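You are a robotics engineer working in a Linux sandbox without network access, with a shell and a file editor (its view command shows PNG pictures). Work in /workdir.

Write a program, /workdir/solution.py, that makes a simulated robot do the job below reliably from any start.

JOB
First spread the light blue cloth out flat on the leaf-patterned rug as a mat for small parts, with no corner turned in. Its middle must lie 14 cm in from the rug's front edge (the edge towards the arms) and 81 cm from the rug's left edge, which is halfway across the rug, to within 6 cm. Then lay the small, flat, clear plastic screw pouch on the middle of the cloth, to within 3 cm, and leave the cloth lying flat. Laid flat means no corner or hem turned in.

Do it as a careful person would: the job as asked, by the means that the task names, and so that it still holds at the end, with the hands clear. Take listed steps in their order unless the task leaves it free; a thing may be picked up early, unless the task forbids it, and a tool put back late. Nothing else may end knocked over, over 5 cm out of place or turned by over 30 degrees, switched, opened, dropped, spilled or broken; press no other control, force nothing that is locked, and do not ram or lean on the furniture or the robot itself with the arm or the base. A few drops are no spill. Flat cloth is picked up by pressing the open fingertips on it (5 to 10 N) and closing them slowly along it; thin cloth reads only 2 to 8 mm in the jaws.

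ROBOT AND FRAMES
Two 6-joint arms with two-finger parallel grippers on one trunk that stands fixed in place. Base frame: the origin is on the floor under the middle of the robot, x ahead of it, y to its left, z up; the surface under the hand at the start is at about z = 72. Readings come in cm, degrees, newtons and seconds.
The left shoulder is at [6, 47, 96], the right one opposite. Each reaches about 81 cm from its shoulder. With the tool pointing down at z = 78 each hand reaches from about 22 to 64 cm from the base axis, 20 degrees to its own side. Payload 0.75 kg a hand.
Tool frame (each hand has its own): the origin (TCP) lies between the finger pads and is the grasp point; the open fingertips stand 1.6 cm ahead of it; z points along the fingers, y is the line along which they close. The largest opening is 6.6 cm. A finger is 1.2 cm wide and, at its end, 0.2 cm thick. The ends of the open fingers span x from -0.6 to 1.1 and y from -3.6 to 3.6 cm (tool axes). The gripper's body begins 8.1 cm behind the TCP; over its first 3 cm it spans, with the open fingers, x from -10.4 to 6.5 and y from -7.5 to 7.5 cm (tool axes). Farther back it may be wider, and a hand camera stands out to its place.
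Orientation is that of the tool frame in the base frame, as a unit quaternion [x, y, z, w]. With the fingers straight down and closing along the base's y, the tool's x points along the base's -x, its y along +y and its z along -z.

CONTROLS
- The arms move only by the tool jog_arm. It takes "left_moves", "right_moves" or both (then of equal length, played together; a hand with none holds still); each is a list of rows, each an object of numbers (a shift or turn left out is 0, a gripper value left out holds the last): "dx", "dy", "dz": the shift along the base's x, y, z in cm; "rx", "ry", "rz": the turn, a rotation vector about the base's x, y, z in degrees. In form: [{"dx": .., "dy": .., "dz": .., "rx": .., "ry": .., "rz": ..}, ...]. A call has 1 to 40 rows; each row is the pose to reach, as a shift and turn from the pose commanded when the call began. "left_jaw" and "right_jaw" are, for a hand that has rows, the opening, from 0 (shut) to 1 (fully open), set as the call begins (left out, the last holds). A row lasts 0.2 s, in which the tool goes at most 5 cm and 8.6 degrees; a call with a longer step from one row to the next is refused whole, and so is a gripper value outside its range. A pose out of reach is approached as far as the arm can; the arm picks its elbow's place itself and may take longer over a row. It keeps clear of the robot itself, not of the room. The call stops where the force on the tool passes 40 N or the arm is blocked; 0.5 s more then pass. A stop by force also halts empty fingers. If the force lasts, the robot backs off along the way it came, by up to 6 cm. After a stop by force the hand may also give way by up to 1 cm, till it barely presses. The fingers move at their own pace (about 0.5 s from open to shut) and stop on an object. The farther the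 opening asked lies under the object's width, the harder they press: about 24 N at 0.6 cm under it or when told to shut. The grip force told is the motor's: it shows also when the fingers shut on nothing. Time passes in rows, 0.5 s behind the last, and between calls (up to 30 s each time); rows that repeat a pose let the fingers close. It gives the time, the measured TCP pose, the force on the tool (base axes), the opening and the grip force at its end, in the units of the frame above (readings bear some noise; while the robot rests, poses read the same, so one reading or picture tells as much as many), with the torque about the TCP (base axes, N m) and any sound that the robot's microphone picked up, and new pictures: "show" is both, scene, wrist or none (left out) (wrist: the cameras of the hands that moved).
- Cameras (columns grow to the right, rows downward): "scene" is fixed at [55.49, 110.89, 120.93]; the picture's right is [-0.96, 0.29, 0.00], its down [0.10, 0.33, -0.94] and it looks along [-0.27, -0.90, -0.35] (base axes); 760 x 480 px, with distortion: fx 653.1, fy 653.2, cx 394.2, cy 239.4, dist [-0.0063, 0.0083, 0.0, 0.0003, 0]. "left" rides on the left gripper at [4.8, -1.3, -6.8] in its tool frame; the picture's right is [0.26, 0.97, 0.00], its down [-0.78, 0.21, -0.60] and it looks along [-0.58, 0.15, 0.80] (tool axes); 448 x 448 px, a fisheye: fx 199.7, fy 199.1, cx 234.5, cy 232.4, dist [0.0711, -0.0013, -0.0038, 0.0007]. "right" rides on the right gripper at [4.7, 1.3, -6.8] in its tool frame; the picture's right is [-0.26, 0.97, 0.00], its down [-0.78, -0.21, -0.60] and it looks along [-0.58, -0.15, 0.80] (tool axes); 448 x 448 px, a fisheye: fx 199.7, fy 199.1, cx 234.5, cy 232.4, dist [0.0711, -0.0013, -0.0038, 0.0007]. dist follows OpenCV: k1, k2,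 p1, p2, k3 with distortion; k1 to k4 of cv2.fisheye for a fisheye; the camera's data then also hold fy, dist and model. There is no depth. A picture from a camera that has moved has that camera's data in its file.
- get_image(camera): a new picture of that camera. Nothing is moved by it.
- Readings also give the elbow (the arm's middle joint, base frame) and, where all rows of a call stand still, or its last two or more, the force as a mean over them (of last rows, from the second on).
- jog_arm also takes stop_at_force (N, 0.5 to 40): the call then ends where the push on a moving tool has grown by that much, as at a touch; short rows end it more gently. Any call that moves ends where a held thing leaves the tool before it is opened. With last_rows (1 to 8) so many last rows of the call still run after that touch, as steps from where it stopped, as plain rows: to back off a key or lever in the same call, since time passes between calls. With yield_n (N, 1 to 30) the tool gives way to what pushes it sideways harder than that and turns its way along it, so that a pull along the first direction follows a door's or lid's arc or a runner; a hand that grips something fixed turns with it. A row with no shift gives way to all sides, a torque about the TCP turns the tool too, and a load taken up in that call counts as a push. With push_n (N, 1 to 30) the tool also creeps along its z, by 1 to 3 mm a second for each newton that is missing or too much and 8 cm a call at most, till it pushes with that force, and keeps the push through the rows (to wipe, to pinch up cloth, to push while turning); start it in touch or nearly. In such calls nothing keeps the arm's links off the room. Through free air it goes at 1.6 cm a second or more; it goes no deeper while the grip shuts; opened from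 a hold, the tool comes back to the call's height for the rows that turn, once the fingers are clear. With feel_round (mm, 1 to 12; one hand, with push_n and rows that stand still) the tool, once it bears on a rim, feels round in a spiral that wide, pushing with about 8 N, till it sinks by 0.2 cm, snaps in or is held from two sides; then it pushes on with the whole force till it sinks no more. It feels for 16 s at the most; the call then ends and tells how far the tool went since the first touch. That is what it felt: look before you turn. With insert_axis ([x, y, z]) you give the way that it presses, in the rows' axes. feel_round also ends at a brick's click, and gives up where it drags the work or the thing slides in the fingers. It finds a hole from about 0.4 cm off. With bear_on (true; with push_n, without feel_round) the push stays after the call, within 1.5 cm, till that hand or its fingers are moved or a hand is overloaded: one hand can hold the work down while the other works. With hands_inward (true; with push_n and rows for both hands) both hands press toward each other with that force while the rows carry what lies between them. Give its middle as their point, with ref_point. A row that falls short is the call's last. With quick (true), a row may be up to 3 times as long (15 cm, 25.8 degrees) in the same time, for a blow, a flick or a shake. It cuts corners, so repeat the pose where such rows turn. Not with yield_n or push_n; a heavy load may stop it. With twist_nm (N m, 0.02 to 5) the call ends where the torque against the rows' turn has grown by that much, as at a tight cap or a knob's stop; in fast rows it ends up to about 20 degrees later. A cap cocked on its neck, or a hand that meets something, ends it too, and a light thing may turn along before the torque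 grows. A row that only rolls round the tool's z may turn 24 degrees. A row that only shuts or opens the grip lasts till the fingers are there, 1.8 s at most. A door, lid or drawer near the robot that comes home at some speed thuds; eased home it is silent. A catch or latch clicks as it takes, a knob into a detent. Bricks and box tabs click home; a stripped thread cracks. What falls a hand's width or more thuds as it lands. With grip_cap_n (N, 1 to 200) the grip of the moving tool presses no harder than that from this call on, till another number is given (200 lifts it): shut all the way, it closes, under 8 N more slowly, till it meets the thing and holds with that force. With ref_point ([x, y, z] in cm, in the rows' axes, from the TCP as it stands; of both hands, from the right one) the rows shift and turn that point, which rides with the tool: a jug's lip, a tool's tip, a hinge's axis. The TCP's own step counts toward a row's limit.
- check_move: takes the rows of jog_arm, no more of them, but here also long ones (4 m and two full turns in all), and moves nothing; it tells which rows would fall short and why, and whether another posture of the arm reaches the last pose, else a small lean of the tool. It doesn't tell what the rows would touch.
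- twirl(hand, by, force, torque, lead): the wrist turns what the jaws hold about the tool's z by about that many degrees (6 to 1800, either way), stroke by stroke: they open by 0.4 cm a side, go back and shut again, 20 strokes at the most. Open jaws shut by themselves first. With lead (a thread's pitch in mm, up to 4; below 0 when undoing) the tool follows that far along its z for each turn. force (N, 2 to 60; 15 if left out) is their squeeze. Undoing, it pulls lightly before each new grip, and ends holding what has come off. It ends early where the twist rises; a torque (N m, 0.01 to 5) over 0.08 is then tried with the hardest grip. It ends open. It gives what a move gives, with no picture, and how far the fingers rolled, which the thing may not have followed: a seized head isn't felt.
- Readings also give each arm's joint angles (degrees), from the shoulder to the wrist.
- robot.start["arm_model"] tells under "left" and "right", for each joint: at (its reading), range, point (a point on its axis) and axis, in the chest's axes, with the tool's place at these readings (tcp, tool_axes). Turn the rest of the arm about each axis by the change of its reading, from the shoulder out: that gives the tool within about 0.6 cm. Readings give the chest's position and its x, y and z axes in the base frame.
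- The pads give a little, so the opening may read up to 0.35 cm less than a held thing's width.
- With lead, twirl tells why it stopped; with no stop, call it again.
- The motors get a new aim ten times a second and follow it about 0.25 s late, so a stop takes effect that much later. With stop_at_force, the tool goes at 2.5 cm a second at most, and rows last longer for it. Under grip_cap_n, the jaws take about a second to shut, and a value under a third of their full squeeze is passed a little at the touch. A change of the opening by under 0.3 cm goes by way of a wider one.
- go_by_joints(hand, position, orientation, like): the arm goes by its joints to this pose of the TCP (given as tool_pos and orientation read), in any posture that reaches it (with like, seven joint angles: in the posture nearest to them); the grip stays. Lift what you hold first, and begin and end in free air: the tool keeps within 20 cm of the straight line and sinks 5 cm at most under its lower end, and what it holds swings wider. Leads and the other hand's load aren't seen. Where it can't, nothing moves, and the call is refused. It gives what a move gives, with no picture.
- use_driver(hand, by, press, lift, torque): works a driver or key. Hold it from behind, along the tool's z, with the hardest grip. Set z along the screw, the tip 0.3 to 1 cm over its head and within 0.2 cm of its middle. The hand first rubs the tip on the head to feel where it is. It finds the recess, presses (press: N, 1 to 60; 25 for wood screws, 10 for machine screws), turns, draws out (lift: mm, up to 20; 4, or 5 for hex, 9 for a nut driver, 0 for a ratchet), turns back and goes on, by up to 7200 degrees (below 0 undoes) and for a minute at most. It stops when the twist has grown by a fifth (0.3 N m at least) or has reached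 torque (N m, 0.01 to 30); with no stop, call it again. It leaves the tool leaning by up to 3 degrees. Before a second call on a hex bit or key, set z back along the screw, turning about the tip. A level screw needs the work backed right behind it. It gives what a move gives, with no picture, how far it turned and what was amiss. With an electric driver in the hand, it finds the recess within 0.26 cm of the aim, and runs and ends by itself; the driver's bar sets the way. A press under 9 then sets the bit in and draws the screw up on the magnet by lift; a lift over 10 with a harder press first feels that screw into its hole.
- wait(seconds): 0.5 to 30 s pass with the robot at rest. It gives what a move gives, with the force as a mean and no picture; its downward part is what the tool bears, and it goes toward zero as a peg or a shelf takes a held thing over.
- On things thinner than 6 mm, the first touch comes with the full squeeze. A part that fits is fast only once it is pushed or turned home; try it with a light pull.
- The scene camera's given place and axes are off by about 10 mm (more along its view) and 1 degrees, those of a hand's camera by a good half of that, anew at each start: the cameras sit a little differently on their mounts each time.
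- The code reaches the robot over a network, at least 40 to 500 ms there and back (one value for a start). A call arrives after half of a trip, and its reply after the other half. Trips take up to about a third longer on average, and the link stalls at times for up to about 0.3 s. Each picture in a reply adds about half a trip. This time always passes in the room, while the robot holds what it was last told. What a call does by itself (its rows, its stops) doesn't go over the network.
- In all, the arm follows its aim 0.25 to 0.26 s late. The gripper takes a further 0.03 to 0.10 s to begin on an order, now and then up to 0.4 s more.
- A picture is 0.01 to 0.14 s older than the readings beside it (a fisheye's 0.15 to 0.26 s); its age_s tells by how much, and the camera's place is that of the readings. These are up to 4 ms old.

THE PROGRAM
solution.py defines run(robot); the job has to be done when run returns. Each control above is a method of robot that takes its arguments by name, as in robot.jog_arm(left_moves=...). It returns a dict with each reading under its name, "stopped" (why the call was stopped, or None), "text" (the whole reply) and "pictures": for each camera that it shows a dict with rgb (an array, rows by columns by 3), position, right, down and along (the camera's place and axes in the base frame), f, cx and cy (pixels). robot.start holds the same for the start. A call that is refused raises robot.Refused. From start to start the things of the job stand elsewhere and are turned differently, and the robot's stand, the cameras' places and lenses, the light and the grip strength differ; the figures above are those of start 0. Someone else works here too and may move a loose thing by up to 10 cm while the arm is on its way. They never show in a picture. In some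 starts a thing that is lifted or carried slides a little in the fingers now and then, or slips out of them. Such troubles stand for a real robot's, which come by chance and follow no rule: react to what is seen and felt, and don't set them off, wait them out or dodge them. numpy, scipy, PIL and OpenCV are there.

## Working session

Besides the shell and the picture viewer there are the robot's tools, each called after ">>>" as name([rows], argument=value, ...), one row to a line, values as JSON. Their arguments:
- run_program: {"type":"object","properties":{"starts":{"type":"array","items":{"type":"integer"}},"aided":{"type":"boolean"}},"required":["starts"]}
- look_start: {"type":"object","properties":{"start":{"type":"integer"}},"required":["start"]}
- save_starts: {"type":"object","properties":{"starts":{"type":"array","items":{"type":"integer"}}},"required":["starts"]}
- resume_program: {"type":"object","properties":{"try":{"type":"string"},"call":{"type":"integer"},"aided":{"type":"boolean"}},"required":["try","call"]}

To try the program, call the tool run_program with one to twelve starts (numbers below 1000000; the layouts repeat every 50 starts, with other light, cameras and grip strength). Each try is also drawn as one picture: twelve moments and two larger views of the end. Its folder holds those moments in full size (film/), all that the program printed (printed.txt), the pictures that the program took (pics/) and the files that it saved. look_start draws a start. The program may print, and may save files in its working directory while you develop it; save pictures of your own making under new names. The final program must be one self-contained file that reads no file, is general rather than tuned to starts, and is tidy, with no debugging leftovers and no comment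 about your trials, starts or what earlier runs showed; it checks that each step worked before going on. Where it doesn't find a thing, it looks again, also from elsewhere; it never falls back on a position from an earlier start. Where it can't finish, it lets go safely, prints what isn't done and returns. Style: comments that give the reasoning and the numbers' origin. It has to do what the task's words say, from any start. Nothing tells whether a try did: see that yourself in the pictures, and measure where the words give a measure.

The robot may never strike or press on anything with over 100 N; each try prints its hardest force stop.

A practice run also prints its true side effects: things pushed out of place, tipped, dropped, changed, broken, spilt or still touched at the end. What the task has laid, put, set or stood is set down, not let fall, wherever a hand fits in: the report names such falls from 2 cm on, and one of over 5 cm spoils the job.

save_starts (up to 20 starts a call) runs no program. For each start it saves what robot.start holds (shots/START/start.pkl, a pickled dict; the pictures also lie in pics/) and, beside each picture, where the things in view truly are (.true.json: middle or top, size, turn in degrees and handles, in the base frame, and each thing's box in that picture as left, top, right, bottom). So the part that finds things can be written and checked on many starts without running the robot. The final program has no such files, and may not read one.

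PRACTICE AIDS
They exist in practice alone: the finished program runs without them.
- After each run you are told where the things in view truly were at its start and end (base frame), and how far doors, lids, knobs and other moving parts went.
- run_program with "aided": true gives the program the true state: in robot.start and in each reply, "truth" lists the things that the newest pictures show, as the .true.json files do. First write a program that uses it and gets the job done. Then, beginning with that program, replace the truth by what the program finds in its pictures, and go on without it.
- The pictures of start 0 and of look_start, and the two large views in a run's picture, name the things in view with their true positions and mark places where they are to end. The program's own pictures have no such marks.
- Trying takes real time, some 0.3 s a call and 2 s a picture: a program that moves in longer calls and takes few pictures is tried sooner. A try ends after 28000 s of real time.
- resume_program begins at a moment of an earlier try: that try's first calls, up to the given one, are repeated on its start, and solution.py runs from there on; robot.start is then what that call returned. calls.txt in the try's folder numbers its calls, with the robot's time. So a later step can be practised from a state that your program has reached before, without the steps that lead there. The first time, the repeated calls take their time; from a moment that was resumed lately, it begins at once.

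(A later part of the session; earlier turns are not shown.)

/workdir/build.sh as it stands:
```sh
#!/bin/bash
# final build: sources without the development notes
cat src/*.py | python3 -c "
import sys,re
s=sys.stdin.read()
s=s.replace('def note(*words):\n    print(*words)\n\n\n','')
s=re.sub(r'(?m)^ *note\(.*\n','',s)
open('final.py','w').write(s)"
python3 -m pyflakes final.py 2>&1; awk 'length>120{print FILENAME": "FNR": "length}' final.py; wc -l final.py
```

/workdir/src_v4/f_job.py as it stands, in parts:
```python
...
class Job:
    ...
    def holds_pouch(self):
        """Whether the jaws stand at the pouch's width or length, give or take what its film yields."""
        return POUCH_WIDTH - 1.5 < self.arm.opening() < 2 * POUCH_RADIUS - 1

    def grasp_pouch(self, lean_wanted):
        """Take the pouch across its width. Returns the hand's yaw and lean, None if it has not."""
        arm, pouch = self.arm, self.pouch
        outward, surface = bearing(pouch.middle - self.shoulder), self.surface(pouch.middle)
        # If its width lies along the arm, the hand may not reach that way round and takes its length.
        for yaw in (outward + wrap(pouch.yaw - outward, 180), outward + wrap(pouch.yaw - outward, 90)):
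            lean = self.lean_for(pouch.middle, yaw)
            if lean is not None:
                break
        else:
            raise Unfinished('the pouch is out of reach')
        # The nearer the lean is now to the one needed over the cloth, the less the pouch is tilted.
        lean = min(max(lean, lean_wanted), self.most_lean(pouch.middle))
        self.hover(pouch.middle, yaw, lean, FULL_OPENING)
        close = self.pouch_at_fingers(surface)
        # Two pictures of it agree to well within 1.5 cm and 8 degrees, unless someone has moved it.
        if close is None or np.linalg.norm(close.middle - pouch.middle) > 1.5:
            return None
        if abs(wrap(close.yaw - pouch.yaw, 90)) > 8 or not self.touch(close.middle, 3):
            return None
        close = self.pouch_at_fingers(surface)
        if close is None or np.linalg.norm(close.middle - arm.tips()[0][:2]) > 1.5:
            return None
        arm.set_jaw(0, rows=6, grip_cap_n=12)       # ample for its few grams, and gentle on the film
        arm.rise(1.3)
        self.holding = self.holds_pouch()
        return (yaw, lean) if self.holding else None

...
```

```bash
cd /workdir && tail -85 runs/033_start87/log.txt | cut -c1-200; sed -n 96,128p runs/032_start87/calls.txt | tr '\n' ';'; ls runs/032_start87 runs/032_start87/film
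```

```text
    shot 22 TRUE cloth [62.6, -35.5, 72.5] top 72.9 sides [14.7 14.7 14.8 14.6] z [72.5 72.5 72.6 72.9] TRUE bag [26.9, -63.0, 72.2] yaw -24.0 tilt 0
SEEN [ 61.89 -34.82] 222 0.2 [0.78 0.65 1.05 0.33]
    t=171 n=16 tips=[ 31.18 -60.78  86.22] low=86.22 lean=1 roll=0.9 yaw=0 lag=[ 0.18  0.15 -0.19] F=[11.4 -5.1 -5.5] w=6.61 j=-1/52 {'jaw': 6.6} 
    shot 23 TRUE cloth [62.6, -35.5, 72.5] top 72.9 sides [14.7 14.7 14.8 14.6] z [72.5 72.5 72.6 72.9] TRUE bag [26.9, -63.0, 72.2] yaw -24.0 tilt 0
pouch {'middle': array([ 26.73, -62.66]), 'yaw': -23.19851, 'length': 5.3966928, 'width': 4.792692, 'misfit': 0.21061516}
    t=174 n=9 tips=[ 27.   -62.62  76.1 ] low=76.03 lean=7 roll=0.1 yaw=-23 lag=[0.24 0.04 0.6 ] F=[ 3.3 -2.4  7.4] w=6.61 j=4/19 {'jaw': 6.6} 
    shot 24 TRUE cloth [62.6, -35.5, 72.5] top 72.9 sides [14.7 14.7 14.8 14.6] z [72.5 72.5 72.6 72.9] TRUE bag [30.3, -70.1, 72.2] yaw -25.0 tilt 0
close {'middle': array([ 28.9 , -67.13]), 'yaw': -23.962524, 'length': 5.3610277, 'width': 4.843209, 'misfit': 0.58254826}
    t=176 n=4 tips=[ 26.42 -62.03  80.05] low=80.00 lean=5 roll=1.0 yaw=-23 lag=[-0.59  0.56 -0.37] F=[ -0.8   1.9 -10.7] w=6.61 j=2/30  
    t=178 n=5 tips=[ 30.83 -60.72  86.02] low=86.02 lean=1 roll=1.1 yaw=-0 lag=[-0.32  0.19 -0.39] F=[-0.8 -1.1 -7.8] w=6.61 j=-1/52 {'jaw': 6.6} 
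    shot 25 TRUE cloth [62.6, -35.5, 72.5] top 72.9 sides [14.7 14.7 14.8 14.6] z [72.5 72.5 72.6 72.9] TRUE bag [30.3, -70.1, 72.2] yaw -25.0 tilt 0
pouch {'middle': array([ 30.18, -69.83]), 'yaw': -24.227814, 'length': 5.311945, 'width': 4.7647853, 'misfit': 0.32326984}
    t=181 n=11 tips=[ 30.42 -69.85  76.04] low=75.96 lean=8 roll=0.3 yaw=-24 lag=[ 0.2  -0.01  0.54] F=[ 3.2 -2.8  6.8] w=6.61 j=6/24 {'jaw': 6.6} 
    shot 26 TRUE cloth [62.6, -35.5, 72.5] top 72.9 sides [14.7 14.7 14.8 14.6] z [72.5 72.5 72.6 72.9] TRUE bag [30.3, -70.1, 72.2] yaw -25.0 tilt 0
close {'middle': array([ 30.17, -69.78]), 'yaw': -24.44397, 'length': 5.5284104, 'width': 4.891154, 'misfit': 0.16274309}
    t=183 n=5 tips=[ 30.31 -69.78  74.07] low=73.99 lean=8 roll=0.3 yaw=-25 lag=[0.12 0.08 0.54] F=[0.2 0.3 6.9] w=6.61 j=7/20  
    t=185 n=4 tips=[ 30.26 -69.72  72.81] low=72.73 lean=8 roll=0.2 yaw=-24 lag=[0.08 0.15 0.57] F=[-0.8 -0.5  7.3] w=6.61 j=8/18  
    t=186 n=2 tips=[ 30.3  -69.75  72.61] low=72.53 lean=8 roll=0.2 yaw=-24 lag=[0.12 0.12 0.59] F=[ 1.3 -1.7  6. ] w=6.61 j=8/17  
    t=187 n=2 tips=[ 30.26 -69.7   72.4 ] low=72.33 lean=8 roll=0.2 yaw=-24 lag=[0.08 0.17 0.53] F=[ 0.3 -1.3  6.2] w=6.61 j=8/17  
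    t=188 n=2 tips=[ 30.22 -69.69  72.21] low=72.14 lean=8 roll=0.2 yaw=-24 lag=[0.05 0.19 0.49] F=[-0.1 -0.4  6. ] w=6.61 j=8/16  
    t=189 n=2 tips=[ 30.23 -69.71  72.15] low=72.07 lean=8 roll=0.2 yaw=-24 lag=[0.06 0.17 0.57] F=[-1.9  1.4 10.8] w=6.6 j=8/16  
    shot 27 TRUE cloth [62.6, -35.5, 72.5] top 72.9 sides [14.7 14.7 14.8 14.6] z [72.5 72.5 72.6 72.9] TRUE bag [30.3, -70.1, 72.2] yaw -25.0 tilt 0
close {'middle': array([ 30.22, -69.84]), 'yaw': -23.962479, 'length': 5.4524074, 'width': 5.0158024, 'misfit': 0.36339474}
    t=193 n=6 tips=[ 30.13 -69.97  72.1 ] low=72.02 lean=8 roll=0.1 yaw=-24 lag=[-0.05 -0.09  0.52] F=[-6.   3.   9.8] w=4.73 j=8/16 {'jaw': 0.0, 'grip_cap_n': 12.0} 
    t=195 n=7 tips=[ 30.74 -70.37  73.12] low=73.03 lean=10 roll=-0.5 yaw=-24 lag=[-0.45  0.54 -0.64] F=[ 5.2 -3.7 -7.6] w=4.73 j=9/16  
    t=197 n=8 tips=[ 34.92 -64.51  74.3 ] low=74.23 lean=7 roll=0.6 yaw=-16 lag=[0. 0. 0.] F=[ 5.9 -3.7  1.2] w=3.53 j=4/23  stopped in row 8 (right hand): the held thing left the tool; the commanded 
    t=199 n=3 tips=[ 35.07 -64.68  74.09] low=74.02 lean=7 roll=0.5 yaw=-16 lag=[ 0.13 -0.15  0.4 ] F=[-0.5  0.6  4.1] w=1.11 j=5/22  
    t=200 n=3 tips=[ 35.01 -64.73  73.48] low=73.41 lean=8 roll=0.4 yaw=-16 lag=[ 0.08 -0.19  0.39] F=[ 4.5 -2.   6.3] w=0.0 j=5/20  
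    t=201 n=3 tips=[ 34.96 -64.72  72.88] low=72.81 lean=7 roll=0.5 yaw=-16 lag=[ 0.03 -0.17  0.34] F=[ 1.4 -0.2  6.9] w=0.0 j=5/20  
    t=202 n=2 tips=[ 34.83 -64.66  72.6 ] low=72.53 lean=7 roll=0.6 yaw=-16 lag=[-0.09 -0.11  0.32] F=[-4.9  4.   8.6] w=0.0 j=5/19  
    t=204 n=2 tips=[ 34.87 -64.63  72.59] low=72.52 lean=7 roll=0.6 yaw=-16 lag=[-0.05 -0.09  0.31] F=[-7.   6.2  7.7] w=1.57 j=6/19 {'jaw': 1.6} 
    t=205 n=2 tips=[ 34.94 -64.6   72.58] low=72.51 lean=7 roll=0.6 yaw=-16 lag=[ 0.02 -0.06  0.3 ] F=[-2.8  2.3  8.6] w=3.17 j=6/19 {'jaw': 3.2} 
    t=206 n=2 tips=[ 34.99 -64.57  72.59] low=72.52 lean=7 roll=0.7 yaw=-16 lag=[ 0.06 -0.03  0.31] F=[-3.   4.1  8.6] w=4.73 j=6/19 {'jaw': 4.7} 
    shot 28 TRUE cloth [62.6, -35.5, 72.5] top 72.9 sides [14.7 14.7 14.8 14.6] z [72.5 72.5 72.6 72.9] TRUE bag [33.9, -67.6, 72.2] yaw -20.0 tilt 0
    t=209 n=8 tips=[ 35.68 -65.28  73.99] low=73.89 lean=10 roll=-0.1 yaw=-16 lag=[-0.67  0.19 -1.05] F=[ 1.  -0.7 -9.5] w=4.77 j=6/19  
    t=210 n=3 tips=[ 36.03 -65.45  74.62] low=74.52 lean=11 roll=-0.4 yaw=-16 lag=[-0.56  0.17 -0.9 ] F=[  4.7  -1.1 -10.7] w=4.77 j=6/19  
    t=212 n=4 tips=[ 35.51 -65.14  79.33] low=79.24 lean=10 roll=0.5 yaw=-16 lag=[-0.5   0.3  -1.08] F=[ -2.7   1.9 -10.2] w=4.77 j=4/29  
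    t=214 n=5 tips=[ 38.86 -62.99  85.47] low=85.47 lean=1 roll=0.7 yaw=-0 lag=[-0.53 -0.16 -0.94] F=[-5.7  0.7 -6.6] w=6.58 j=-2/56 {'jaw': 6.6} 
    shot 29 TRUE cloth [62.6, -35.5, 72.5] top 72.9 sides [14.7 14.7 14.8 14.6] z [72.5 72.5 72.6 72.9] TRUE bag [33.9, -67.7, 72.2] yaw -19.0 tilt 0
pouch {'middle': array([ 33.7 , -67.29]), 'yaw': -18.434921, 'length': 5.470734, 'width': 4.9015374, 'misfit': 0.23080301}
    t=217 n=10 tips=[ 33.72 -67.47  75.92] low=75.84 lean=8 roll=-0.3 yaw=-18 lag=[ 0.01 -0.17  0.42] F=[ 2.8 -2.1  6.4] w=6.58 j=4/24 {'jaw': 6.6} 
    shot 30 TRUE cloth [62.6, -35.5, 72.5] top 72.9 sides [14.7 14.7 14.8 14.6] z [72.5 72.5 72.6 72.9] TRUE bag [33.9, -67.7, 72.2] yaw -19.0 tilt 0
close {'middle': array([ 33.8 , -67.29]), 'yaw': -18.435806, 'length': 5.4075613, 'width': 4.933091, 'misfit': 0.32552958}
    t=219 n=5 tips=[ 33.62 -67.43  73.97] low=73.90 lean=8 roll=-0.3 yaw=-19 lag=[-0.07 -0.11  0.33] F=[-0.2 -0.7  6.7] w=6.58 j=4/21  
    t=221 n=4 tips=[ 33.49 -67.38  72.65] low=72.58 lean=8 roll=-0.4 yaw=-19 lag=[-0.18 -0.04  0.2 ] F=[-1.8  1.   6.6] w=6.58 j=5/19  
    t=222 n=2 tips=[ 33.48 -67.38  72.53] low=72.46 lean=8 roll=-0.4 yaw=-19 lag=[-0.19 -0.04  0.24] F=[-3.7  1.9  6.9] w=6.58 j=5/19  
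    t=223 n=2 tips=[ 33.48 -67.37  72.35] low=72.28 lean=8 roll=-0.4 yaw=-19 lag=[-0.18 -0.03  0.22] F=[-2.2  1.9  6.2] w=6.58 j=5/18  
    t=224 n=2 tips=[ 33.48 -67.36  72.18] low=72.11 lean=8 roll=-0.4 yaw=-19 lag=[-0.18 -0.02  0.21] F=[-3.6  3.   6.7] w=6.58 j=5/18  
    t=225 n=2 tips=[ 33.49 -67.38  72.12] low=72.05 lean=8 roll=-0.2 yaw=-18 lag=[-0.18 -0.04  0.3 ] F=[-4.7  3.2 11.8] w=6.58 j=5/18  
    shot 31 TRUE cloth [62.6, -35.5, 72.5] top 72.9 sides [14.7 14.7 14.8 14.6] z [72.5 72.5 72.6 72.9] TRUE bag [33.9, -67.7, 72.2] yaw -19.0 tilt 0
close {'middle': array([ 33.86, -67.35]), 'yaw': -18.886116, 'length': 5.472812, 'width': 4.9897747, 'misfit': 0.31696224}
    t=229 n=6 tips=[ 33.56 -67.45  72.1 ] low=72.02 lean=8 roll=-0.0 yaw=-19 lag=[-0.12 -0.11  0.28] F=[-4.7  2.2  9.8] w=4.74 j=6/18 {'jaw': 0.0, 'grip_cap_n': 12.0} 
    t=231 n=7 tips=[ 34.08 -67.87  73.14] low=73.05 lean=9 roll=-0.7 yaw=-19 lag=[-0.7   0.34 -0.92] F=[ 1.6 -0.7 -8.4] w=4.74 j=6/18  
    t=234 n=9 tips=[ 39.03 -61.32  74.16] low=74.09 lean=7 roll=0.2 yaw=-10 lag=[-0.61 -0.06 -0.34] F=[-7.6  2.2 -2.5] w=4.74 j=3/24  
    t=236 n=9 tips=[ 44.71 -55.03  74.54] low=74.47 lean=8 roll=-0.1 yaw=-0 lag=[-0.51 -0.37  0.04] F=[-13.5   1.5   4.1] w=4.74 j=1/28  
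    t=239 n=9 tips=[ 50.4  -48.46  74.56] low=74.48 lean=8 roll=-0.1 yaw=9 lag=[-0.37 -0.41  0.06] F=[-14.4   0.1   2.7] w=4.74 j=0/34  
    t=241 n=9 tips=[ 56.06 -41.79  74.37] low=74.29 lean=8 roll=0.1 yaw=12 lag=[-0.27 -0.36 -0.14] F=[-17.4  -2.4   3.7] w=4.74 j=-1/43  
    t=244 n=9 tips=[ 61.52 -35.28  74.04] low=73.97 lean=7 roll=-0.2 yaw=12 lag=[-0.37 -0.44 -0.46] F=[-22.6  -5.2   3.4] w=4.74 j=-2/54  
    shot 32 TRUE cloth [62.6, -35.5, 72.5] top 72.9 sides [14.7 14.7 14.8 14.6] z [72.5 72.5 72.6 72.9] TRUE bag [62.3, -35.9, 74.2] yaw 12.0 tilt 1
close {'middle': array([ 61.66, -35.24]), 'yaw': 13.626976, 'length': 5.8458214, 'width': 5.3127766, 'misfit': 1.0818404}
    t=245 n=3 tips=[ 61.48 -35.28  73.62] low=73.55 lean=7 roll=-0.2 yaw=12 lag=[-0.41 -0.44 -0.34] F=[-11.   -2.6   4.3] w=4.74 j=-2/54  
    t=246 n=2 tips=[ 61.43 -35.27  73.12] low=73.05 lean=7 roll=-0.2 yaw=12 lag=[-0.45 -0.43 -0.45] F=[-18.8  -3.1   5.8] w=4.74 j=-2/54  
    t=248 n=2 tips=[ 61.69 -35.22  72.98] low=72.91 lean=8 roll=-0.1 yaw=12 lag=[-0.21 -0.38 -0.18] F=[4.  0.6 4.2] w=4.74 j=-2/53  
    t=249 n=2 tips=[ 61.57 -35.25  72.62] low=72.55 lean=7 roll=-0.2 yaw=12 lag=[-0.32 -0.4  -0.14] F=[-10.9  -3.2   6. ] w=4.74 j=-2/53  
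    t=250 n=2 tips=[ 61.69 -35.21  72.63] low=72.56 lean=8 roll=-0.3 yaw=12 lag=[-0.21 -0.36  0.27] F=[-5.6 -2.   9.3] w=4.74 j=-2/53  
    t=251 n=2 tips=[ 61.72 -35.2   72.63] low=72.56 lean=8 roll=-0.3 yaw=12 lag=[-0.19 -0.35  0.27] F=[-10.5  -2.6  10.5] w=5.1 j=-2/53 {'jaw': 5.1} 
    t=252 n=2 tips=[ 61.74 -35.2   72.63] low=72.56 lean=8 roll=-0.3 yaw=12 lag=[-0.16 -0.35  0.27] F=[-10.4  -3.2   9.7] w=5.46 j=-2/53 {'jaw': 5.5} 
    t=253 n=2 tips=[ 61.81 -35.24  72.62] low=72.54 lean=8 roll=-0.2 yaw=12 lag=[-0.1  -0.39  0.26] F=[-1.3  0.1  8.9] w=5.9 j=-2/52 {'jaw': 5.9} 
    shot 33 TRUE cloth [62.6, -35.4, 72.5] top 73.2 sides [14.5 14.6 14.1 14.2] z [72.5 72.5 72.6 72.9] TRUE bag [62.3, -35.8, 72.8] yaw 9.0 tilt 0
    t=256 n=11 tips=[ 62.27 -35.1   73.75] low=73.66 lean=9 roll=-0.3 yaw=12 lag=[-1.1  -0.57 -2.91] F=[ 0.3 -0.9 -8.7] w=5.95 j=-2/52  
    t=257 n=3 tips=[ 62.63 -35.04  74.6 ] low=74.51 lean=10 roll=-0.3 yaw=12 lag=[-0.96 -0.55 -2.77] F=[13.   2.2 -6.5] w=5.95 j=-2/52  
    t=259 n=5 tips=[ 56.71 -35.85  78.34] low=78.26 lean=8 roll=-0.2 yaw=12 lag=[-0.55 -0.53 -2.07] F=[21.1  3.9 -4.9] w=5.95 j=-2/49  
    t=261 n=5 tips=[ 59.67 -34.37  83.96] low=83.80 lean=17 roll=-1.1 yaw=-0 lag=[-0.46 -0.53 -2.45] F=[14.   4.  -4.6] w=6.54 j=-9/49 {'jaw': 6.6} 
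    shot 34 TRUE cloth [62.6, -35.2, 72.5] top 73.3 sides [14.4 14.7 14.6 14.2] z [72.5 72.5 72.6 73.3] TRUE bag [62.3, -35.6, 72.8] yaw 9.0 tilt 0
pouch {'middle': array([ 61.8 , -34.98]), 'yaw': 9.92617, 'length': 5.787052, 'width': 5.127088, 'misfit': 0.5141401}
    t=263 n=5 tips=[ 57.84 -34.03  90.41] low=90.25 lean=17 roll=-0.8 yaw=-0 lag=[ 0.26 -0.48 -2.  ] F=[19.1  5.3 -3. ] w=6.54 j=-8/55 {'jaw': 6.6} 
    shot 35 TRUE cloth [62.6, -35.2, 72.5] top 73.3 sides [14.4 14.7 14.6 14.2] z [72.5 72.5 72.6 73.3] TRUE bag [62.3, -35.6, 72.8] yaw 9.0 tilt 0
SEEN [ 61.97 -34.55] 216 0.4 [1.04 0.46 1.18 0.29]
    t=266 n=5 tips=[ 59.85 -33.83  85.83] low=85.66 lean=18 roll=-0.4 yaw=-0 lag=[-0.3  -0.22 -0.57] F=[-16.7  -4.2   1.8] w=6.54 j=-9/49 {'jaw': 6.6} 
    shot 36 TRUE cloth [62.6, -35.2, 72.5] top 73.3 sides [14.4 14.7 14.6 14.2] z [72.5 72.5 72.6 73.3] TRUE bag [62.3, -35.6, 72.8] yaw 9.0 tilt 0
pouch {'middle': array([ 61.6 , -34.98]), 'yaw': 10.437439, 'length': 5.706616, 'width': 5.088081, 'misfit': 0.3946967}
    t=267 n=3 tips=[ 56.98 -34.52  83.92] low=83.76 lean=16 roll=-0.9 yaw=-0 lag=[-0.21 -0.52 -1.92] F=[18.7  4.6 -3. ] w=6.54 j=-9/46  
    t=270 n=11 tips=[ 34.24 -47.06  95.82] low=95.82 lean=0 roll=-0.4 yaw=0 lag=[ 0.24 -0.05 -0.18] F=[10.9  1.2  0.4] w=6.54 j=-2/71  
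    t=272 n=4 tips=[ 36.22 -47.22  88.49] low=88.48 lean=1 roll=-0.2 yaw=0 lag=[ 0.19 -0.22  0.5 ] F=[1.9 0.8 7.8] w=6.54 j=-2/56  
    t=274 n=5 tips=[ 29.84 -47.41  78.11] low=77.88 lean=25 roll=-0.4 yaw=-0 lag=[-0.18 -0.4   0.12] F=[-12.9   0.    2.8] w=6.54 j=-3/58  
96 172.5 s jog_arm;97 173.6 s jog_arm;98 174.6 s jog_arm;99 175.7 s jog_arm;100 176.8 s jog_arm;101 177.9 s jog_arm;102 179.0 s jog_arm;103 179.1 s get_image;104 183.9 s jog_arm;105 185.9 s jog_arm;106 188.5 s jog_arm;107 191.0 s jog_arm;108 193.6 s jog_arm;109 196.2 s jog_arm;110 198.9 s jog_arm;111 200.4 s jog_arm;112 201.7 s jog_arm;113 202.9 s jog_arm;114 204.0 s jog_arm;115 205.3 s jog_arm;116 206.6 s jog_arm;117 207.9 s jog_arm;118 210.2 s jog_arm;119 211.6 s jog_arm;120 213.3 s jog_arm;121 215.1 s jog_arm;122 215.3 s get_image;123 217.3 s jog_arm;124 217.7 s get_image;125 220.0 s jog_arm;126 220.2 s get_image;127 221.7 s jog_arm;128 224.6 s jog_arm;runs/032_start87:
calls.txt
film
film.png
pics
printed.txt
solution.py

runs/032_start87/film:
00_0s.png
01_13s.png
02_34s.png
03_52s.png
04_71s.png
05_90s.png
06_112s.png
07_126s.png
08_152s.png
09_170s.png
10_202s.png
11_225s.png
```

```bash
cd /workdir && cat > tools/t40.py <<'E'
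import sys,glob,re,numpy as np
num=lambda s:np.array([float(x) for x in re.findall(r'-?\d+\.?\d*',s)])
for d in sorted(sum([glob.glob(f'runs/{a}*') for a in sys.argv[1:]],[])):
    L=open(d+'/log.txt').read().split('\n')
    st=[];seen=None;pouch=None;pre=None
    for l in L:
        m=re.search(r'TRUE cloth (\[.*?\]) top (\S+) sides (\[.*?\]) z (\[.*?\])',l)
        if m: cur=(num(m[1]),float(m[2]),num(m[3]),num(m[4]))
        b=re.search(r'TRUE bag (\[.*?\])',l)
        if b: bag=num(b[1])
        if l.startswith('SEEN'): seen=num(l)[:2]
        if l.startswith('pouch'):
            pouch=num(l.split('array')[1])[:2]
            if pre is None: pre=cur
    true=bag[:2]-cur[0][:2]
    print(d[5:], 'before top',pre[1],'minside',pre[2].min(),'| end top',cur[1],'cornerz',cur[3].max(),'minside',cur[2].min(),'| off true',true.round(1),'err',round(np.linalg.norm(pouch-seen-true),2))
E
python3 tools/t40.py 022 030 031 033
```

```text
022_start1 before top 72.9 minside 14.5 | end top 72.9 cornerz 72.9 minside 14.5 | off true [0.2 0.2] err 0.06
022_start10 before top 72.8 minside 14.6 | end top 73.1 cornerz 73.0 minside 14.4 | off true [-0.3  0.3] err 0.14
022_start11 before top 72.9 minside 14.6 | end top 73.0 cornerz 73.0 minside 14.3 | off true [-0.7 -0.1] err 0.09
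022_start12 before top 72.8 minside 14.6 | end top 72.9 cornerz 72.9 minside 14.6 | off true [-0.2 -0.1] err 0.01
022_start24 before top 72.8 minside 14.6 | end top 73.0 cornerz 72.9 minside 14.5 | off true [-0.5  0.1] err 0.04
022_start5 before top 72.8 minside 14.6 | end top 72.8 cornerz 72.7 minside 14.4 | off true [-0.6  0. ] err 0.09
022_start7 before top 72.8 minside 14.6 | end top 73.0 cornerz 72.9 minside 14.5 | off true [-0.6  0. ] err 0.04
022_start9 before top 72.8 minside 14.6 | end top 72.9 cornerz 72.9 minside 14.5 | off true [ 0.1 -0.2] err 0.05
030_start14 before top 72.8 minside 14.7 | end top 72.9 cornerz 72.9 minside 14.5 | off true [0.2 0.3] err 0.12
030_start15 before top 73.0 minside 14.5 | end top 73.2 cornerz 73.2 minside 14.5 | off true [-0.1  0.1] err 0.02
030_start16 before top 72.9 minside 14.6 | end top 73.0 cornerz 73.0 minside 14.4 | off true [-0.4  0. ] err 0.07
030_start17 before top 72.9 minside 14.6 | end top 73.0 cornerz 73.0 minside 14.4 | off true [-0.3 -0.1] err 0.04
030_start18 before top 72.8 minside 14.7 | end top 73.1 cornerz 72.9 minside 14.5 | off true [0.3 0.5] err 0.05
030_start19 before top 72.8 minside 14.6 | end top 72.8 cornerz 72.8 minside 14.5 | off true [0.  0.1] err 0.08
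030_start2 before top 73.0 minside 14.6 | end top 73.0 cornerz 73.0 minside 14.6 | off true [-0.3 -0.2] err 0.09
030_start20 before top 73.0 minside 14.6 | end top 73.0 cornerz 73.0 minside 14.6 | off true [0.1 0.1] err 0.11
030_start21 before top 72.8 minside 14.5 | end top 72.9 cornerz 72.8 minside 14.5 | off true [-0.1  0.3] err 0.08
030_start4 before top 72.8 minside 14.5 | end top 72.9 cornerz 72.9 minside 14.5 | off true [-0.3  0.3] err 0.14
030_start6 before top 72.9 minside 14.6 | end top 73.0 cornerz 73.0 minside 14.6 | off true [-0.6 -0.1] err 0.07
030_start8 before top 73.1 minside 14.2 | end top 73.2 cornerz 72.9 minside 14.2 | off true [-0.4  0.3] err 0.09
031_start13 before top 73.0 minside 14.3 | end top 72.9 cornerz 72.8 minside 14.4 | off true [-0.3  0.2] err 0.07
031_start22 before top 72.8 minside 14.6 | end top 72.8 cornerz 72.8 minside 14.4 | off true [-0.7  0.3] err 0.14
031_start23 before top 72.8 minside 14.6 | end top 72.9 cornerz 72.9 minside 14.4 | off true [-0.4 -0.1] err 0.09
031_start25 before top 72.8 minside 14.6 | end top 72.9 cornerz 72.9 minside 14.5 | off true [-0.1 -0.1] err 0.11
031_start27 before top 72.9 minside 14.6 | end top 72.9 cornerz 72.8 minside 14.6 | off true [0.2 0.2] err 0.05
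031_start28 before top 72.9 minside 14.6 | end top 73.1 cornerz 73.1 minside 14.4 | off true [-0.1  0.9] err 0.07
031_start32 before top 72.9 minside 14.6 | end top 72.9 cornerz 72.8 minside 14.5 | off true [-0.1  0. ] err 0.16
031_start39 before top 72.9 minside 14.5 | end top 72.8 cornerz 72.7 minside 14.3 | off true [-0.6 -0.3] err 0.06
033_start87 before top 72.9 minside 14.6 | end top 73.3 cornerz 73.3 minside 14.2 | off true [-0.3 -0.4] err 0.08
```

```bash
cd /workdir && python3 - <<'E'
p='src/f_job.py'; s=open(p).read()
old="""            self.holding = self.holds_pouch()
            if stopped or not self.holding:"""
new="""            # Just after a slip the jaws are still on their way, and their opening alone would mislead.
            self.holding = self.holds_pouch() and 'left the tool' not in (stopped or '')
            if stopped or not self.holding:"""
assert old in s
open(p,'w').write(s.replace(old,new))
E
./build.sh; cat src/*.py exp/dbg.py exp/v.py > solution.py
```

```text
python3.13: No module named pyflakes
1247 final.py
```

>>> run_program(starts=[137,100,103,126,132,139,151,163,174,187,208,215], aided=true)

```text
start 137: the program ran to its end; ended at 245 s after 134 calls; force stops 0; side effects: none; picture: runs/034_start137/film.png
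truly, at the start (base frame, cm): microfibre cloth middle [37.2, -23.2, 72.1]; rug front top [61.0, -22.0, 72.4], turned -90.0 degrees; screw bag middle [26.9, -63.0, 72.2], turned -24.0 degrees
truly, at the end (base frame, cm): microfibre cloth middle [62.3, -35.7, 72.5]; rug front top [61.0, -22.0, 72.4], turned -90.0 degrees; screw bag middle [61.9, -35.8, 72.8], turned 13.0 degrees; alcohol pad middle [39.0, 35.0, 73.4], turned -90.0 degrees; plastic spudger middle [31.0, 36.0, 72.2], turned -94.0 degrees; blue brush middle [27.0, 36.3, 72.3], turned -82.0 degrees; computer mouse middle [65.4, -65.9, 74.1], turned -94.0 degrees; star pillow middle [56.3, 59.5, 75.5]
truly, parts that move: laptop lid turns from 0 (shut) to 130 (open) degrees: -0 at the start, -0 to -0 on the way, -0 at the end; near controller right stick turns from -22 (shut) to 22 (open) degrees: -0 at the start, -0 to -0 on the way, -0 at the end; near controller left stick turns from -22 (shut) to 22 (open) degrees: -0 at the start, -0 to -0 on the way, -0 at the end; fan rotor turns from 0 (shut) to 360 (open) degrees: -0 at the start, -0 to -0 on the way, -0 at the end
Done: the cloth lies flat on the rug, with the pouch on its middle.

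start 100: the program ran to its end; ended at 248 s after 150 calls; force stops 0; side effects: none; picture: runs/034_start100/film.png
truly, at the start (base frame, cm): microfibre cloth middle [42.2, -23.2, 72.1]; rug front top [66.0, -22.0, 72.4], turned -90.0 degrees; screw bag middle [50.8, -50.7, 72.2], turned 98.0 degrees; memory module middle [89.4, -38.6, 91.6], turned -88.0 degrees; laptop lid middle [89.3, -31.4, 89.9], turned to -0.0 degrees (shut 0.0, open 130.0)
truly, at the end (base frame, cm): microfibre cloth middle [65.5, -34.1, 72.5]; rug front top [66.0, -22.0, 72.4], turned -90.0 degrees; screw bag middle [65.9, -33.9, 72.8], turned -177.0 degrees; blue brush middle [32.0, 36.3, 72.3], turned -82.0 degrees; plastic spudger middle [36.0, 36.0, 72.2], turned -94.0 degrees; alcohol pad middle [44.0, 35.0, 73.4], turned -90.0 degrees; computer mouse middle [70.4, -65.9, 74.1], turned -94.0 degrees
truly, parts that move: laptop lid turns from 0 (shut) to 130 (open) degrees: -0 at the start, -0 to -0 on the way, -0 at the end; near controller left stick turns from -22 (shut) to 22 (open) degrees: -0 at the start, -0 to -0 on the way, -0 at the end; near controller right stick turns from -22 (shut) to 22 (open) degrees: -0 at the start, -0 to -0 on the way, -0 at the end; fan rotor turns from 0 (shut) to 360 (open) degrees: -0 at the start, -0 to -0 on the way, -0 at the end
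Done: the cloth lies flat on the rug, with the pouch on its middle.

start 103: the program ran to its end; ended at 216 s after 130 calls; force stops 0; side effects: none; picture: runs/034_start103/film.png
truly, at the start (base frame, cm): microfibre cloth middle [32.2, -28.2, 72.1]; rug front top [56.0, -27.0, 72.4], turned -90.0 degrees; screw bag middle [37.9, -67.2, 72.2], turned 112.0 degrees; alcohol pad middle [34.0, 30.0, 73.4], turned -90.0 degrees; dropper cap middle [64.3, 8.8, 78.9], turned 0.0 degrees; blue brush middle [22.0, 31.3, 72.3], turned -82.0 degrees; plastic spudger middle [26.0, 31.0, 72.2], turned -94.0 degrees; oil bottle middle [64.3, 8.8, 75.5], turned 0.0 degrees
truly, at the end (base frame, cm): microfibre cloth middle [56.9, -39.8, 72.5]; rug front top [56.0, -27.0, 72.4], turned -90.0 degrees; screw bag middle [56.7, -39.9, 72.8], turned -175.0 degrees; alcohol pad middle [34.0, 30.0, 73.4], turned -90.0 degrees; plastic spudger middle [26.0, 31.0, 72.2], turned -94.0 degrees; blue brush middle [22.0, 31.3, 72.3], turned -82.0 degrees; computer mouse middle [60.4, -70.9, 74.1], turned -94.0 degrees; star pillow middle [51.3, 54.5, 75.5]
truly, parts that move: laptop lid turns from 0 (shut) to 130 (open) degrees: -0 at the start, -0 to -0 on the way, -0 at the end; fan rotor turns from 0 (shut) to 360 (open) degrees: -0 at the start, -0 to -0 on the way, -0 at the end; near controller right stick turns from -22 (shut) to 22 (open) degrees: -0 at the start, -0 to -0 on the way, -0 at the end; near controller left stick turns from -22 (shut) to 22 (open) degrees: -0 at the start, -0 to -0 on the way, -0 at the end
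Done: the cloth lies flat on the rug, with the pouch on its middle.

start 126: the program ran to its end; ended at 222 s after 131 calls; force stops 0; side effects: none; picture: runs/034_start126/film.png
truly, at the start (base frame, cm): microfibre cloth middle [32.1, -28.2, 72.1]; rug front top [56.0, -27.0, 72.4], turned -90.0 degrees; screw bag middle [25.7, -49.8, 72.2], turned -20.0 degrees; dropper cap middle [64.3, 8.8, 78.9], turned 0.0 degrees; oil bottle middle [64.3, 8.8, 75.5], turned 0.0 degrees; alcohol pad middle [34.0, 30.0, 73.4], turned -90.0 degrees; plastic spudger middle [26.0, 31.0, 72.2], turned -94.0 degrees; blue brush middle [22.0, 31.3, 72.3], turned -82.0 degrees; dropper cap middle [71.8, 19.6, 79.1], turned -20.0 degrees
truly, at the end (base frame, cm): microfibre cloth middle [56.5, -40.0, 72.5]; rug front top [56.0, -27.0, 72.4], turned -90.0 degrees; screw bag middle [56.1, -40.3, 72.8], turned 7.0 degrees; alcohol pad middle [34.0, 30.0, 73.4], turned -90.0 degrees; plastic spudger middle [26.0, 31.0, 72.2], turned -94.0 degrees; blue brush middle [22.0, 31.3, 72.3], turned -82.0 degrees; computer mouse middle [60.4, -70.9, 74.1], turned -94.0 degrees; star pillow middle [51.3, 54.5, 75.5]
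truly, parts that move: laptop lid turns from 0 (shut) to 130 (open) degrees: -0 at the start, -0 to -0 on the way, -0 at the end; front fan screw turns from 0 (shut) to 1800 (open) degrees: -0 at the start, -0 to -0 on the way, -0 at the end; board power button slides from 0 (shut) to 1 (open) mm: -0 at the start, -0 to -0 on the way, -0 at the end; fan rotor turns from 0 (shut) to 360 (open) degrees: -0 at the start, -0 to -0 on the way, -0 at the end; near controller right stick turns from -22 (shut) to 22 (open) degrees: -0 at the start, -0 to -0 on the way, -0 at the end; near controller left stick turns from -22 (shut) to 22 (open) degrees: -0 at the start, -0 to -0 on the way, -0 at the end
Done: the cloth lies flat on the rug, with the pouch on its middle.

start 132: the program ran to its end; ended at 273 s after 157 calls; force stops 0; side effects: none; picture: runs/034_start132/film.png
truly, at the start (base frame, cm): microfibre cloth middle [42.2, -18.2, 72.1]; rug front top [66.0, -17.0, 72.4], turned -90.0 degrees; screw bag middle [40.5, -49.2, 72.2], turned 73.0 degrees; computer mouse middle [70.4, -60.9, 74.1], turned -94.0 degrees; memory module middle [89.4, -33.5, 91.6], turned -88.0 degrees; laptop lid middle [89.3, -26.3, 89.9], turned to -0.0 degrees (shut 0.0, open 130.0)
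truly, at the end (base frame, cm): microfibre cloth middle [67.4, -29.7, 72.5]; rug front top [66.0, -17.0, 72.4], turned -90.0 degrees; screw bag middle [66.7, -30.1, 72.8], turned -164.0 degrees; blue brush middle [32.0, 41.3, 72.3], turned -82.0 degrees; plastic spudger middle [36.0, 41.0, 72.2], turned -94.0 degrees; alcohol pad middle [44.0, 40.0, 73.4], turned -90.0 degrees; computer mouse middle [70.4, -60.9, 74.1], turned -94.0 degrees; solid state drive middle [42.0, -90.0, 72.7], turned -92.0 degrees
truly, parts that move: laptop lid turns from 0 (shut) to 130 (open) degrees: -0 at the start, -0 to -0 on the way, -0 at the end; near controller right stick turns from -22 (shut) to 22 (open) degrees: -0 at the start, -0 to -0 on the way, -0 at the end; near controller left stick turns from -22 (shut) to 22 (open) degrees: -0 at the start, -0 to -0 on the way, -0 at the end; fan rotor turns from 0 (shut) to 360 (open) degrees: -0 at the start, -0 to -0 on the way, -0 at the end
Done: the cloth lies flat on the rug, with the pouch on its middle.

start 139: the program ran to its end; ended at 257 s after 144 calls; force stops 0; side effects: none; picture: runs/034_start139/film.png
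truly, at the start (base frame, cm): microfibre cloth middle [42.2, -23.2, 72.1]; rug front top [66.0, -22.0, 72.4], turned -90.0 degrees; screw bag middle [48.0, -59.8, 72.2], turned -174.0 degrees; alcohol pad middle [44.0, 35.0, 73.4], turned -90.0 degrees; blue brush middle [32.0, 36.3, 72.3], turned -82.0 degrees; plastic spudger middle [36.0, 36.0, 72.2], turned -94.0 degrees; dropper cap middle [74.3, 13.8, 78.9], turned 0.0 degrees
truly, at the end (base frame, cm): microfibre cloth middle [68.3, -34.8, 72.5]; rug front top [66.0, -22.0, 72.4], turned -90.0 degrees; screw bag middle [68.2, -34.7, 72.8], turned -169.0 degrees; blue brush middle [32.0, 36.3, 72.3], turned -82.0 degrees; plastic spudger middle [36.0, 36.0, 72.2], turned -94.0 degrees; alcohol pad middle [44.0, 35.0, 73.4], turned -90.0 degrees; computer mouse middle [70.4, -65.9, 74.1], turned -94.0 degrees
truly, parts that move: near controller right stick turns from -22 (shut) to 22 (open) degrees: -0 at the start, -0 to -0 on the way, -0 at the end; laptop lid turns from 0 (shut) to 130 (open) degrees: -0 at the start, -0 to -0 on the way, -0 at the end; near controller left stick turns from -22 (shut) to 22 (open) degrees: -0 at the start, -0 to -0 on the way, -0 at the end; fan rotor turns from 0 (shut) to 360 (open) degrees: -0 at the start, -0 to -0 on the way, -0 at the end
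Done: the cloth lies flat on the rug, with the pouch on its middle.

start 151: the program ran to its end; ended at 309 s after 164 calls; force stops 0; side effects: none; picture: runs/034_start151/film.png
truly, at the start (base frame, cm): microfibre cloth middle [42.2, -18.2, 72.1]; rug front top [66.0, -17.0, 72.4], turned -90.0 degrees; screw bag middle [29.5, -55.0, 72.2], turned 67.0 degrees; alcohol pad middle [44.0, 40.0, 73.4], turned -90.0 degrees; blue brush middle [32.0, 41.3, 72.3], turned -82.0 degrees; plastic spudger middle [36.0, 41.0, 72.2], turned -94.0 degrees; memory module middle [89.4, -33.6, 91.6], turned -88.0 degrees
truly, at the end (base frame, cm): microfibre cloth middle [68.8, -28.6, 72.5]; rug front top [66.0, -17.0, 72.4], turned -90.0 degrees; screw bag middle [68.7, -28.8, 72.8], turned 17.0 degrees; blue brush middle [32.0, 41.3, 72.3], turned -82.0 degrees; plastic spudger middle [36.0, 41.0, 72.2], turned -94.0 degrees; alcohol pad middle [44.0, 40.0, 73.4], turned -90.0 degrees; computer mouse middle [70.4, -60.9, 74.1], turned -94.0 degrees
truly, parts that move: laptop lid turns from 0 (shut) to 130 (open) degrees: -0 at the start, -0 to -0 on the way, -0 at the end; near controller right stick turns from -22 (shut) to 22 (open) degrees: -0 at the start, -0 to -0 on the way, -0 at the end; fan rotor turns from 0 (shut) to 360 (open) degrees: -0 at the start, -0 to -0 on the way, -0 at the end; near controller left stick turns from -22 (shut) to 22 (open) degrees: -0 at the start, -0 to -0 on the way, -0 at the end
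Done: the cloth lies flat on the rug, with the pouch on its middle.

start 163: the program ran to its end; ended at 271 s after 153 calls; force stops 0; side effects: none; picture: runs/034_start163/film.png
truly, at the start (base frame, cm): microfibre cloth middle [42.2, -18.2, 72.1]; rug front top [66.0, -17.0, 72.4], turned -90.0 degrees; screw bag middle [51.0, -58.4, 72.2], turned -171.0 degrees
truly, at the end (base frame, cm): microfibre cloth middle [67.1, -28.8, 72.5]; rug front top [66.0, -17.0, 72.4], turned -90.0 degrees; screw bag middle [66.5, -29.1, 72.8], turned -163.0 degrees; blue brush middle [32.0, 41.3, 72.3], turned -82.0 degrees; plastic spudger middle [36.0, 41.0, 72.2], turned -94.0 degrees; alcohol pad middle [44.0, 40.0, 73.4], turned -90.0 degrees; computer mouse middle [70.4, -60.9, 74.1], turned -94.0 degrees; solid state drive middle [42.0, -90.0, 72.7], turned -92.0 degrees
truly, parts that move: laptop lid turns from 0 (shut) to 130 (open) degrees: -0 at the start, -0 to -0 on the way, -0 at the end; near controller right stick turns from -22 (shut) to 22 (open) degrees: -0 at the start, -0 to -0 on the way, -0 at the end; near controller left stick turns from -22 (shut) to 22 (open) degrees: -0 at the start, -0 to -0 on the way, -0 at the end; fan rotor turns from 0 (shut) to 360 (open) degrees: -0 at the start, -0 to -0 on the way, -0 at the end
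Done: the cloth lies flat on the rug, with the pouch on its middle.

start 174: the program ran to its end; ended at 248 s after 158 calls; force stops 0; side effects: none; picture: runs/034_start174/film.png
truly, at the start (base frame, cm): microfibre cloth middle [32.2, -28.2, 72.1]; rug front top [56.0, -27.0, 72.4], turned -90.0 degrees; screw bag middle [26.6, -50.7, 72.2], turned -86.0 degrees; alcohol pad middle [34.0, 30.0, 73.4], turned -90.0 degrees; blue brush middle [22.0, 31.3, 72.3], turned -82.0 degrees; dropper cap middle [64.3, 8.8, 78.9], turned 0.0 degrees; plastic spudger middle [26.0, 31.0, 72.2], turned -94.0 degrees; oil bottle middle [64.3, 8.8, 75.5], turned 0.0 degrees
truly, at the end (base frame, cm): microfibre cloth middle [57.6, -39.9, 72.5]; screw bag middle [57.6, -39.6, 72.8], turned 10.0 degrees; alcohol pad middle [34.0, 30.0, 73.4], turned -90.0 degrees; plastic spudger middle [26.0, 31.0, 72.2], turned -94.0 degrees; blue brush middle [22.0, 31.3, 72.3], turned -82.0 degrees; computer mouse middle [60.4, -70.9, 74.1], turned -94.0 degrees; star pillow middle [51.3, 54.5, 75.5]
truly, parts that move: laptop lid turns from 0 (shut) to 130 (open) degrees: -0 at the start, -0 to -0 on the way, -0 at the end; front fan screw turns from 0 (shut) to 1800 (open) degrees: -0 at the start, -0 to -0 on the way, -0 at the end; right fan screw turns from 0 (shut) to 1800 (open) degrees: -0 at the start, -0 to -0 on the way, -0 at the end; fan rotor turns from 0 (shut) to 360 (open) degrees: -0 at the start, -0 to -0 on the way, -0 at the end; near controller right stick turns from -22 (shut) to 22 (open) degrees: -0 at the start, -0 to -0 on the way, -0 at the end; near controller left stick turns from -22 (shut) to 22 (open) degrees: -0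 at the start, -0 to -0 on the way, -0 at the end
Done: the cloth lies flat on the rug, with the pouch on its middle.

start 187: the program ran to its end; ended at 244 s after 138 calls; force stops 0; side effects: none; picture: runs/034_start187/film.png
truly, at the start (base frame, cm): microfibre cloth middle [37.2, -23.2, 72.1]; rug front top [61.0, -22.0, 72.4], turned -90.0 degrees; screw bag middle [26.9, -63.0, 72.2], turned -24.0 degrees; dropper cap middle [69.3, 13.8, 78.9], turned 0.0 degrees; alcohol pad middle [39.0, 35.0, 73.4], turned -90.0 degrees; plastic spudger middle [31.0, 36.0, 72.2], turned -94.0 degrees; blue brush middle [27.0, 36.3, 72.3], turned -82.0 degrees; oil bottle middle [69.3, 13.8, 75.5], turned 0.0 degrees
truly, at the end (base frame, cm): microfibre cloth middle [62.7, -34.7, 72.5]; rug front top [61.0, -22.0, 72.4], turned -90.0 degrees; screw bag middle [62.5, -34.8, 72.8], turned 12.0 degrees; alcohol pad middle [39.0, 35.0, 73.4], turned -90.0 degrees; plastic spudger middle [31.0, 36.0, 72.2], turned -94.0 degrees; blue brush middle [27.0, 36.3, 72.3], turned -82.0 degrees; computer mouse middle [65.4, -65.9, 74.1], turned -94.0 degrees; star pillow middle [56.3, 59.5, 75.5]
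truly, parts that move: laptop lid turns from 0 (shut) to 130 (open) degrees: -0 at the start, -0 to -0 on the way, -0 at the end; near controller right stick turns from -22 (shut) to 22 (open) degrees: -0 at the start, -0 to -0 on the way, -0 at the end; near controller left stick turns from -22 (shut) to 22 (open) degrees: -0 at the start, -0 to -0 on the way, -0 at the end; fan rotor turns from 0 (shut) to 360 (open) degrees: -0 at the start, -0 to -0 on the way, -0 at the end
Done: the cloth lies flat on the rug, with the pouch on its middle.

start 208: the program ran to its end; ended at 221 s after 141 calls; force stops 0; side effects: none; picture: runs/034_start208/film.png
truly, at the start (base frame, cm): microfibre cloth middle [37.2, -28.2, 72.1]; rug front top [61.0, -27.0, 72.4], turned -90.0 degrees; screw bag middle [35.8, -48.7, 72.2], turned -134.0 degrees; alcohol pad middle [39.0, 30.0, 73.4], turned -90.0 degrees; plastic spudger middle [31.0, 31.0, 72.2], turned -94.0 degrees; blue brush middle [27.0, 31.3, 72.3], turned -82.0 degrees; dropper cap middle [69.3, 8.8, 78.9], turned 0.0 degrees; oil bottle middle [69.3, 8.8, 75.5], turned 0.0 degrees
truly, at the end (base frame, cm): microfibre cloth middle [61.9, -40.6, 72.5]; rug front top [61.0, -27.0, 72.4], turned -90.0 degrees; screw bag middle [61.5, -40.7, 72.8], turned -173.0 degrees; alcohol pad middle [39.0, 30.0, 73.4], turned -90.0 degrees; plastic spudger middle [31.0, 31.0, 72.2], turned -94.0 degrees; blue brush middle [27.0, 31.3, 72.3], turned -82.0 degrees; star pillow middle [56.3, 54.5, 75.5]; computer mouse middle [65.4, -70.9, 74.1], turned -94.0 degrees
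truly, parts that move: laptop lid turns from 0 (shut) to 130 (open) degrees: -0 at the start, -0 to -0 on the way, -0 at the end; near controller right stick turns from -22 (shut) to 22 (open) degrees: -0 at the start, -0 to -0 on the way, -0 at the end; near controller left stick turns from -22 (shut) to 22 (open) degrees: -0 at the start, -0 to -0 on the way, -0 at the end
Done: the cloth lies flat on the rug, with the pouch on its middle.

start 215: the program ran to its end; ended at 265 s after 130 calls; force stops 0; side effects: none; picture: runs/034_start215/film.png
truly, at the start (base frame, cm): microfibre cloth middle [37.2, -18.2, 72.1]; rug front top [61.0, -17.0, 72.4], turned -90.0 degrees; screw bag middle [36.4, -61.5, 72.2], turned 79.0 degrees; dropper cap middle [69.3, 18.8, 78.9], turned 0.0 degrees; oil bottle middle [69.3, 18.8, 75.5], turned 0.0 degrees; alcohol pad middle [39.0, 40.0, 73.4], turned -90.0 degrees
truly, at the end (base frame, cm): microfibre cloth middle [61.4, -30.1, 72.5]; rug front top [61.0, -17.0, 72.4], turned -90.0 degrees; screw bag middle [61.0, -30.3, 72.8], turned -162.0 degrees; alcohol pad middle [39.0, 40.0, 73.4], turned -90.0 degrees; plastic spudger middle [31.0, 41.0, 72.2], turned -94.0 degrees; blue brush middle [27.0, 41.3, 72.3], turned -82.0 degrees; computer mouse middle [65.4, -60.9, 74.1], turned -94.0 degrees; solid state drive middle [37.0, -90.0, 72.7], turned -92.0 degrees
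truly, parts that move: laptop lid turns from 0 (shut) to 130 (open) degrees: -0 at the start, -0 to -0 on the way, -0 at the end; board power button slides from 0 (shut) to 1 (open) mm: -0 at the start, -0 to -0 on the way, -0 at the end; near controller right stick turns from -22 (shut) to 22 (open) degrees: -0 at the start, -0 to -0 on the way, -0 at the end; near controller left stick turns from -22 (shut) to 22 (open) degrees: -0 at the start, -0 to -0 on the way, -0 at the end; fan rotor turns from 0 (shut) to 360 (open) degrees: -0 at the start, -0 to -0 on the way, -0 at the end
Done: the cloth lies flat on the rug, with the pouch on its middle.
```

```bash
cd /workdir && python3 tools/t40.py 034; grep -H "left the tool\|lost the cloth\|stopped\|out of reach" runs/034*/log.txt | cut -c1-210; python3 - <<'E'
import re,glob,numpy as np
# was the cloth ever moved by someone else before the first touch?
n=0;moved=[]
for f in sorted(glob.glob('runs/*/log.txt')):
    c=[]
    for l in open(f):
        if l.startswith(('square','corner shift')): break
        m=re.search(r'TRUE cloth \[(\S+), (\S+), ',l)
        if m: c.append((float(m[1]),float(m[2])))
    if len(c)>1:
        n+=1
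        if np.ptp(np.array(c),axis=0).max()>1: moved.append(f)
print(n,moved)
E
```

```text
034_start100 before top 72.8 minside 14.6 | end top 73.0 cornerz 73.0 minside 14.5 | off true [0.4 0.2] err 0.1
034_start103 before top 72.8 minside 14.6 | end top 73.0 cornerz 72.9 minside 14.5 | off true [-0.2 -0.1] err 0.01
034_start126 before top 72.8 minside 14.6 | end top 73.0 cornerz 73.0 minside 14.3 | off true [-0.4 -0.3] err 0.12
034_start132 before top 72.9 minside 14.5 | end top 72.9 cornerz 72.9 minside 14.5 | off true [-0.7 -0.4] err 0.0
034_start137 before top 72.8 minside 14.6 | end top 73.0 cornerz 72.9 minside 14.6 | off true [-0.4 -0.1] err 0.16
034_start139 before top 72.9 minside 14.6 | end top 73.0 cornerz 73.0 minside 14.6 | off true [-0.1  0.1] err 0.04
034_start151 before top 72.8 minside 14.6 | end top 73.0 cornerz 72.9 minside 14.4 | off true [-0.1 -0.2] err 0.09
034_start163 before top 72.8 minside 14.6 | end top 72.8 cornerz 72.8 minside 14.6 | off true [-0.6 -0.3] err 0.12
034_start174 before top 72.9 minside 14.6 | end top 72.9 cornerz 72.9 minside 14.2 | off true [0.  0.3] err 0.06
034_start187 before top 72.9 minside 14.6 | end top 73.1 cornerz 73.1 minside 14.4 | off true [-0.2 -0.1] err 0.11
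034_start208 before top 72.8 minside 14.6 | end top 72.9 cornerz 72.8 minside 14.5 | off true [-0.4 -0.1] err 0.04
034_start215 before top 72.8 minside 14.7 | end top 72.9 cornerz 72.8 minside 14.6 | off true [-0.4 -0.2] err 0.04
runs/034_start103/log.txt:    t=65 n=19 tips=[ 21.77 -22.46  72.26] low=72.12 lean=14 roll=0.6 yaw=-0 lag=[-0.01 -0.01  0.01] F=[-0.1 -0.8 10.2] w=0.0 j=21/36  out of reach
runs/034_start126/log.txt:    t=64 n=19 tips=[ 21.81 -22.17  72.31] low=72.18 lean=14 roll=0.6 yaw=-0 lag=[-0.01  0.    0.  ] F=[-2.5 -2.5 10.1] w=0.01 j=18/37  out of reach
runs/034_start151/log.txt:    t=245 n=8 tips=[ 60.69 -36.05  75.07] low=74.80 lean=29 roll=0.4 yaw=14 lag=[0. 0. 0.] F=[13.2  2.9 -6.4] w=3.18 j=14/16  stopped in row 8 (right hand): the held thing left the too
runs/034_start174/log.txt:    t=61 n=19 tips=[ 22.19 -22.36  72.43] low=72.30 lean=14 roll=0.7 yaw=-0 lag=[-0.01  0.02  0.  ] F=[ 0.3  0.9 10.2] w=0.01 j=18/39  out of reach
runs/034_start174/log.txt:    t=187 n=8 tips=[ 55.73 -40.49  73.12] low=73.08 lean=5 roll=-0.1 yaw=8 lag=[0. 0. 0.] F=[20.2  3.5 -7. ] w=2.91 j=-0/49  stopped in row 8 (right hand): the held thing left the tool
137 ['runs/007_start28/log.txt', 'runs/007_start33/log.txt', 'runs/008_start2/log.txt', 'runs/008_start33/log.txt', 'runs/009_start2/log.txt', 'runs/009_start24/log.txt', 'runs/009_start33/log.txt', 'runs/015_start12/log.txt', 'runs/023_start1/log.txt', 'runs/024_start18/log.txt', 'runs/026_start17/log.txt', 'runs/027_start18/log.txt', 'runs/028_start18/log.txt', 'runs/029_start18/log.txt']
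```

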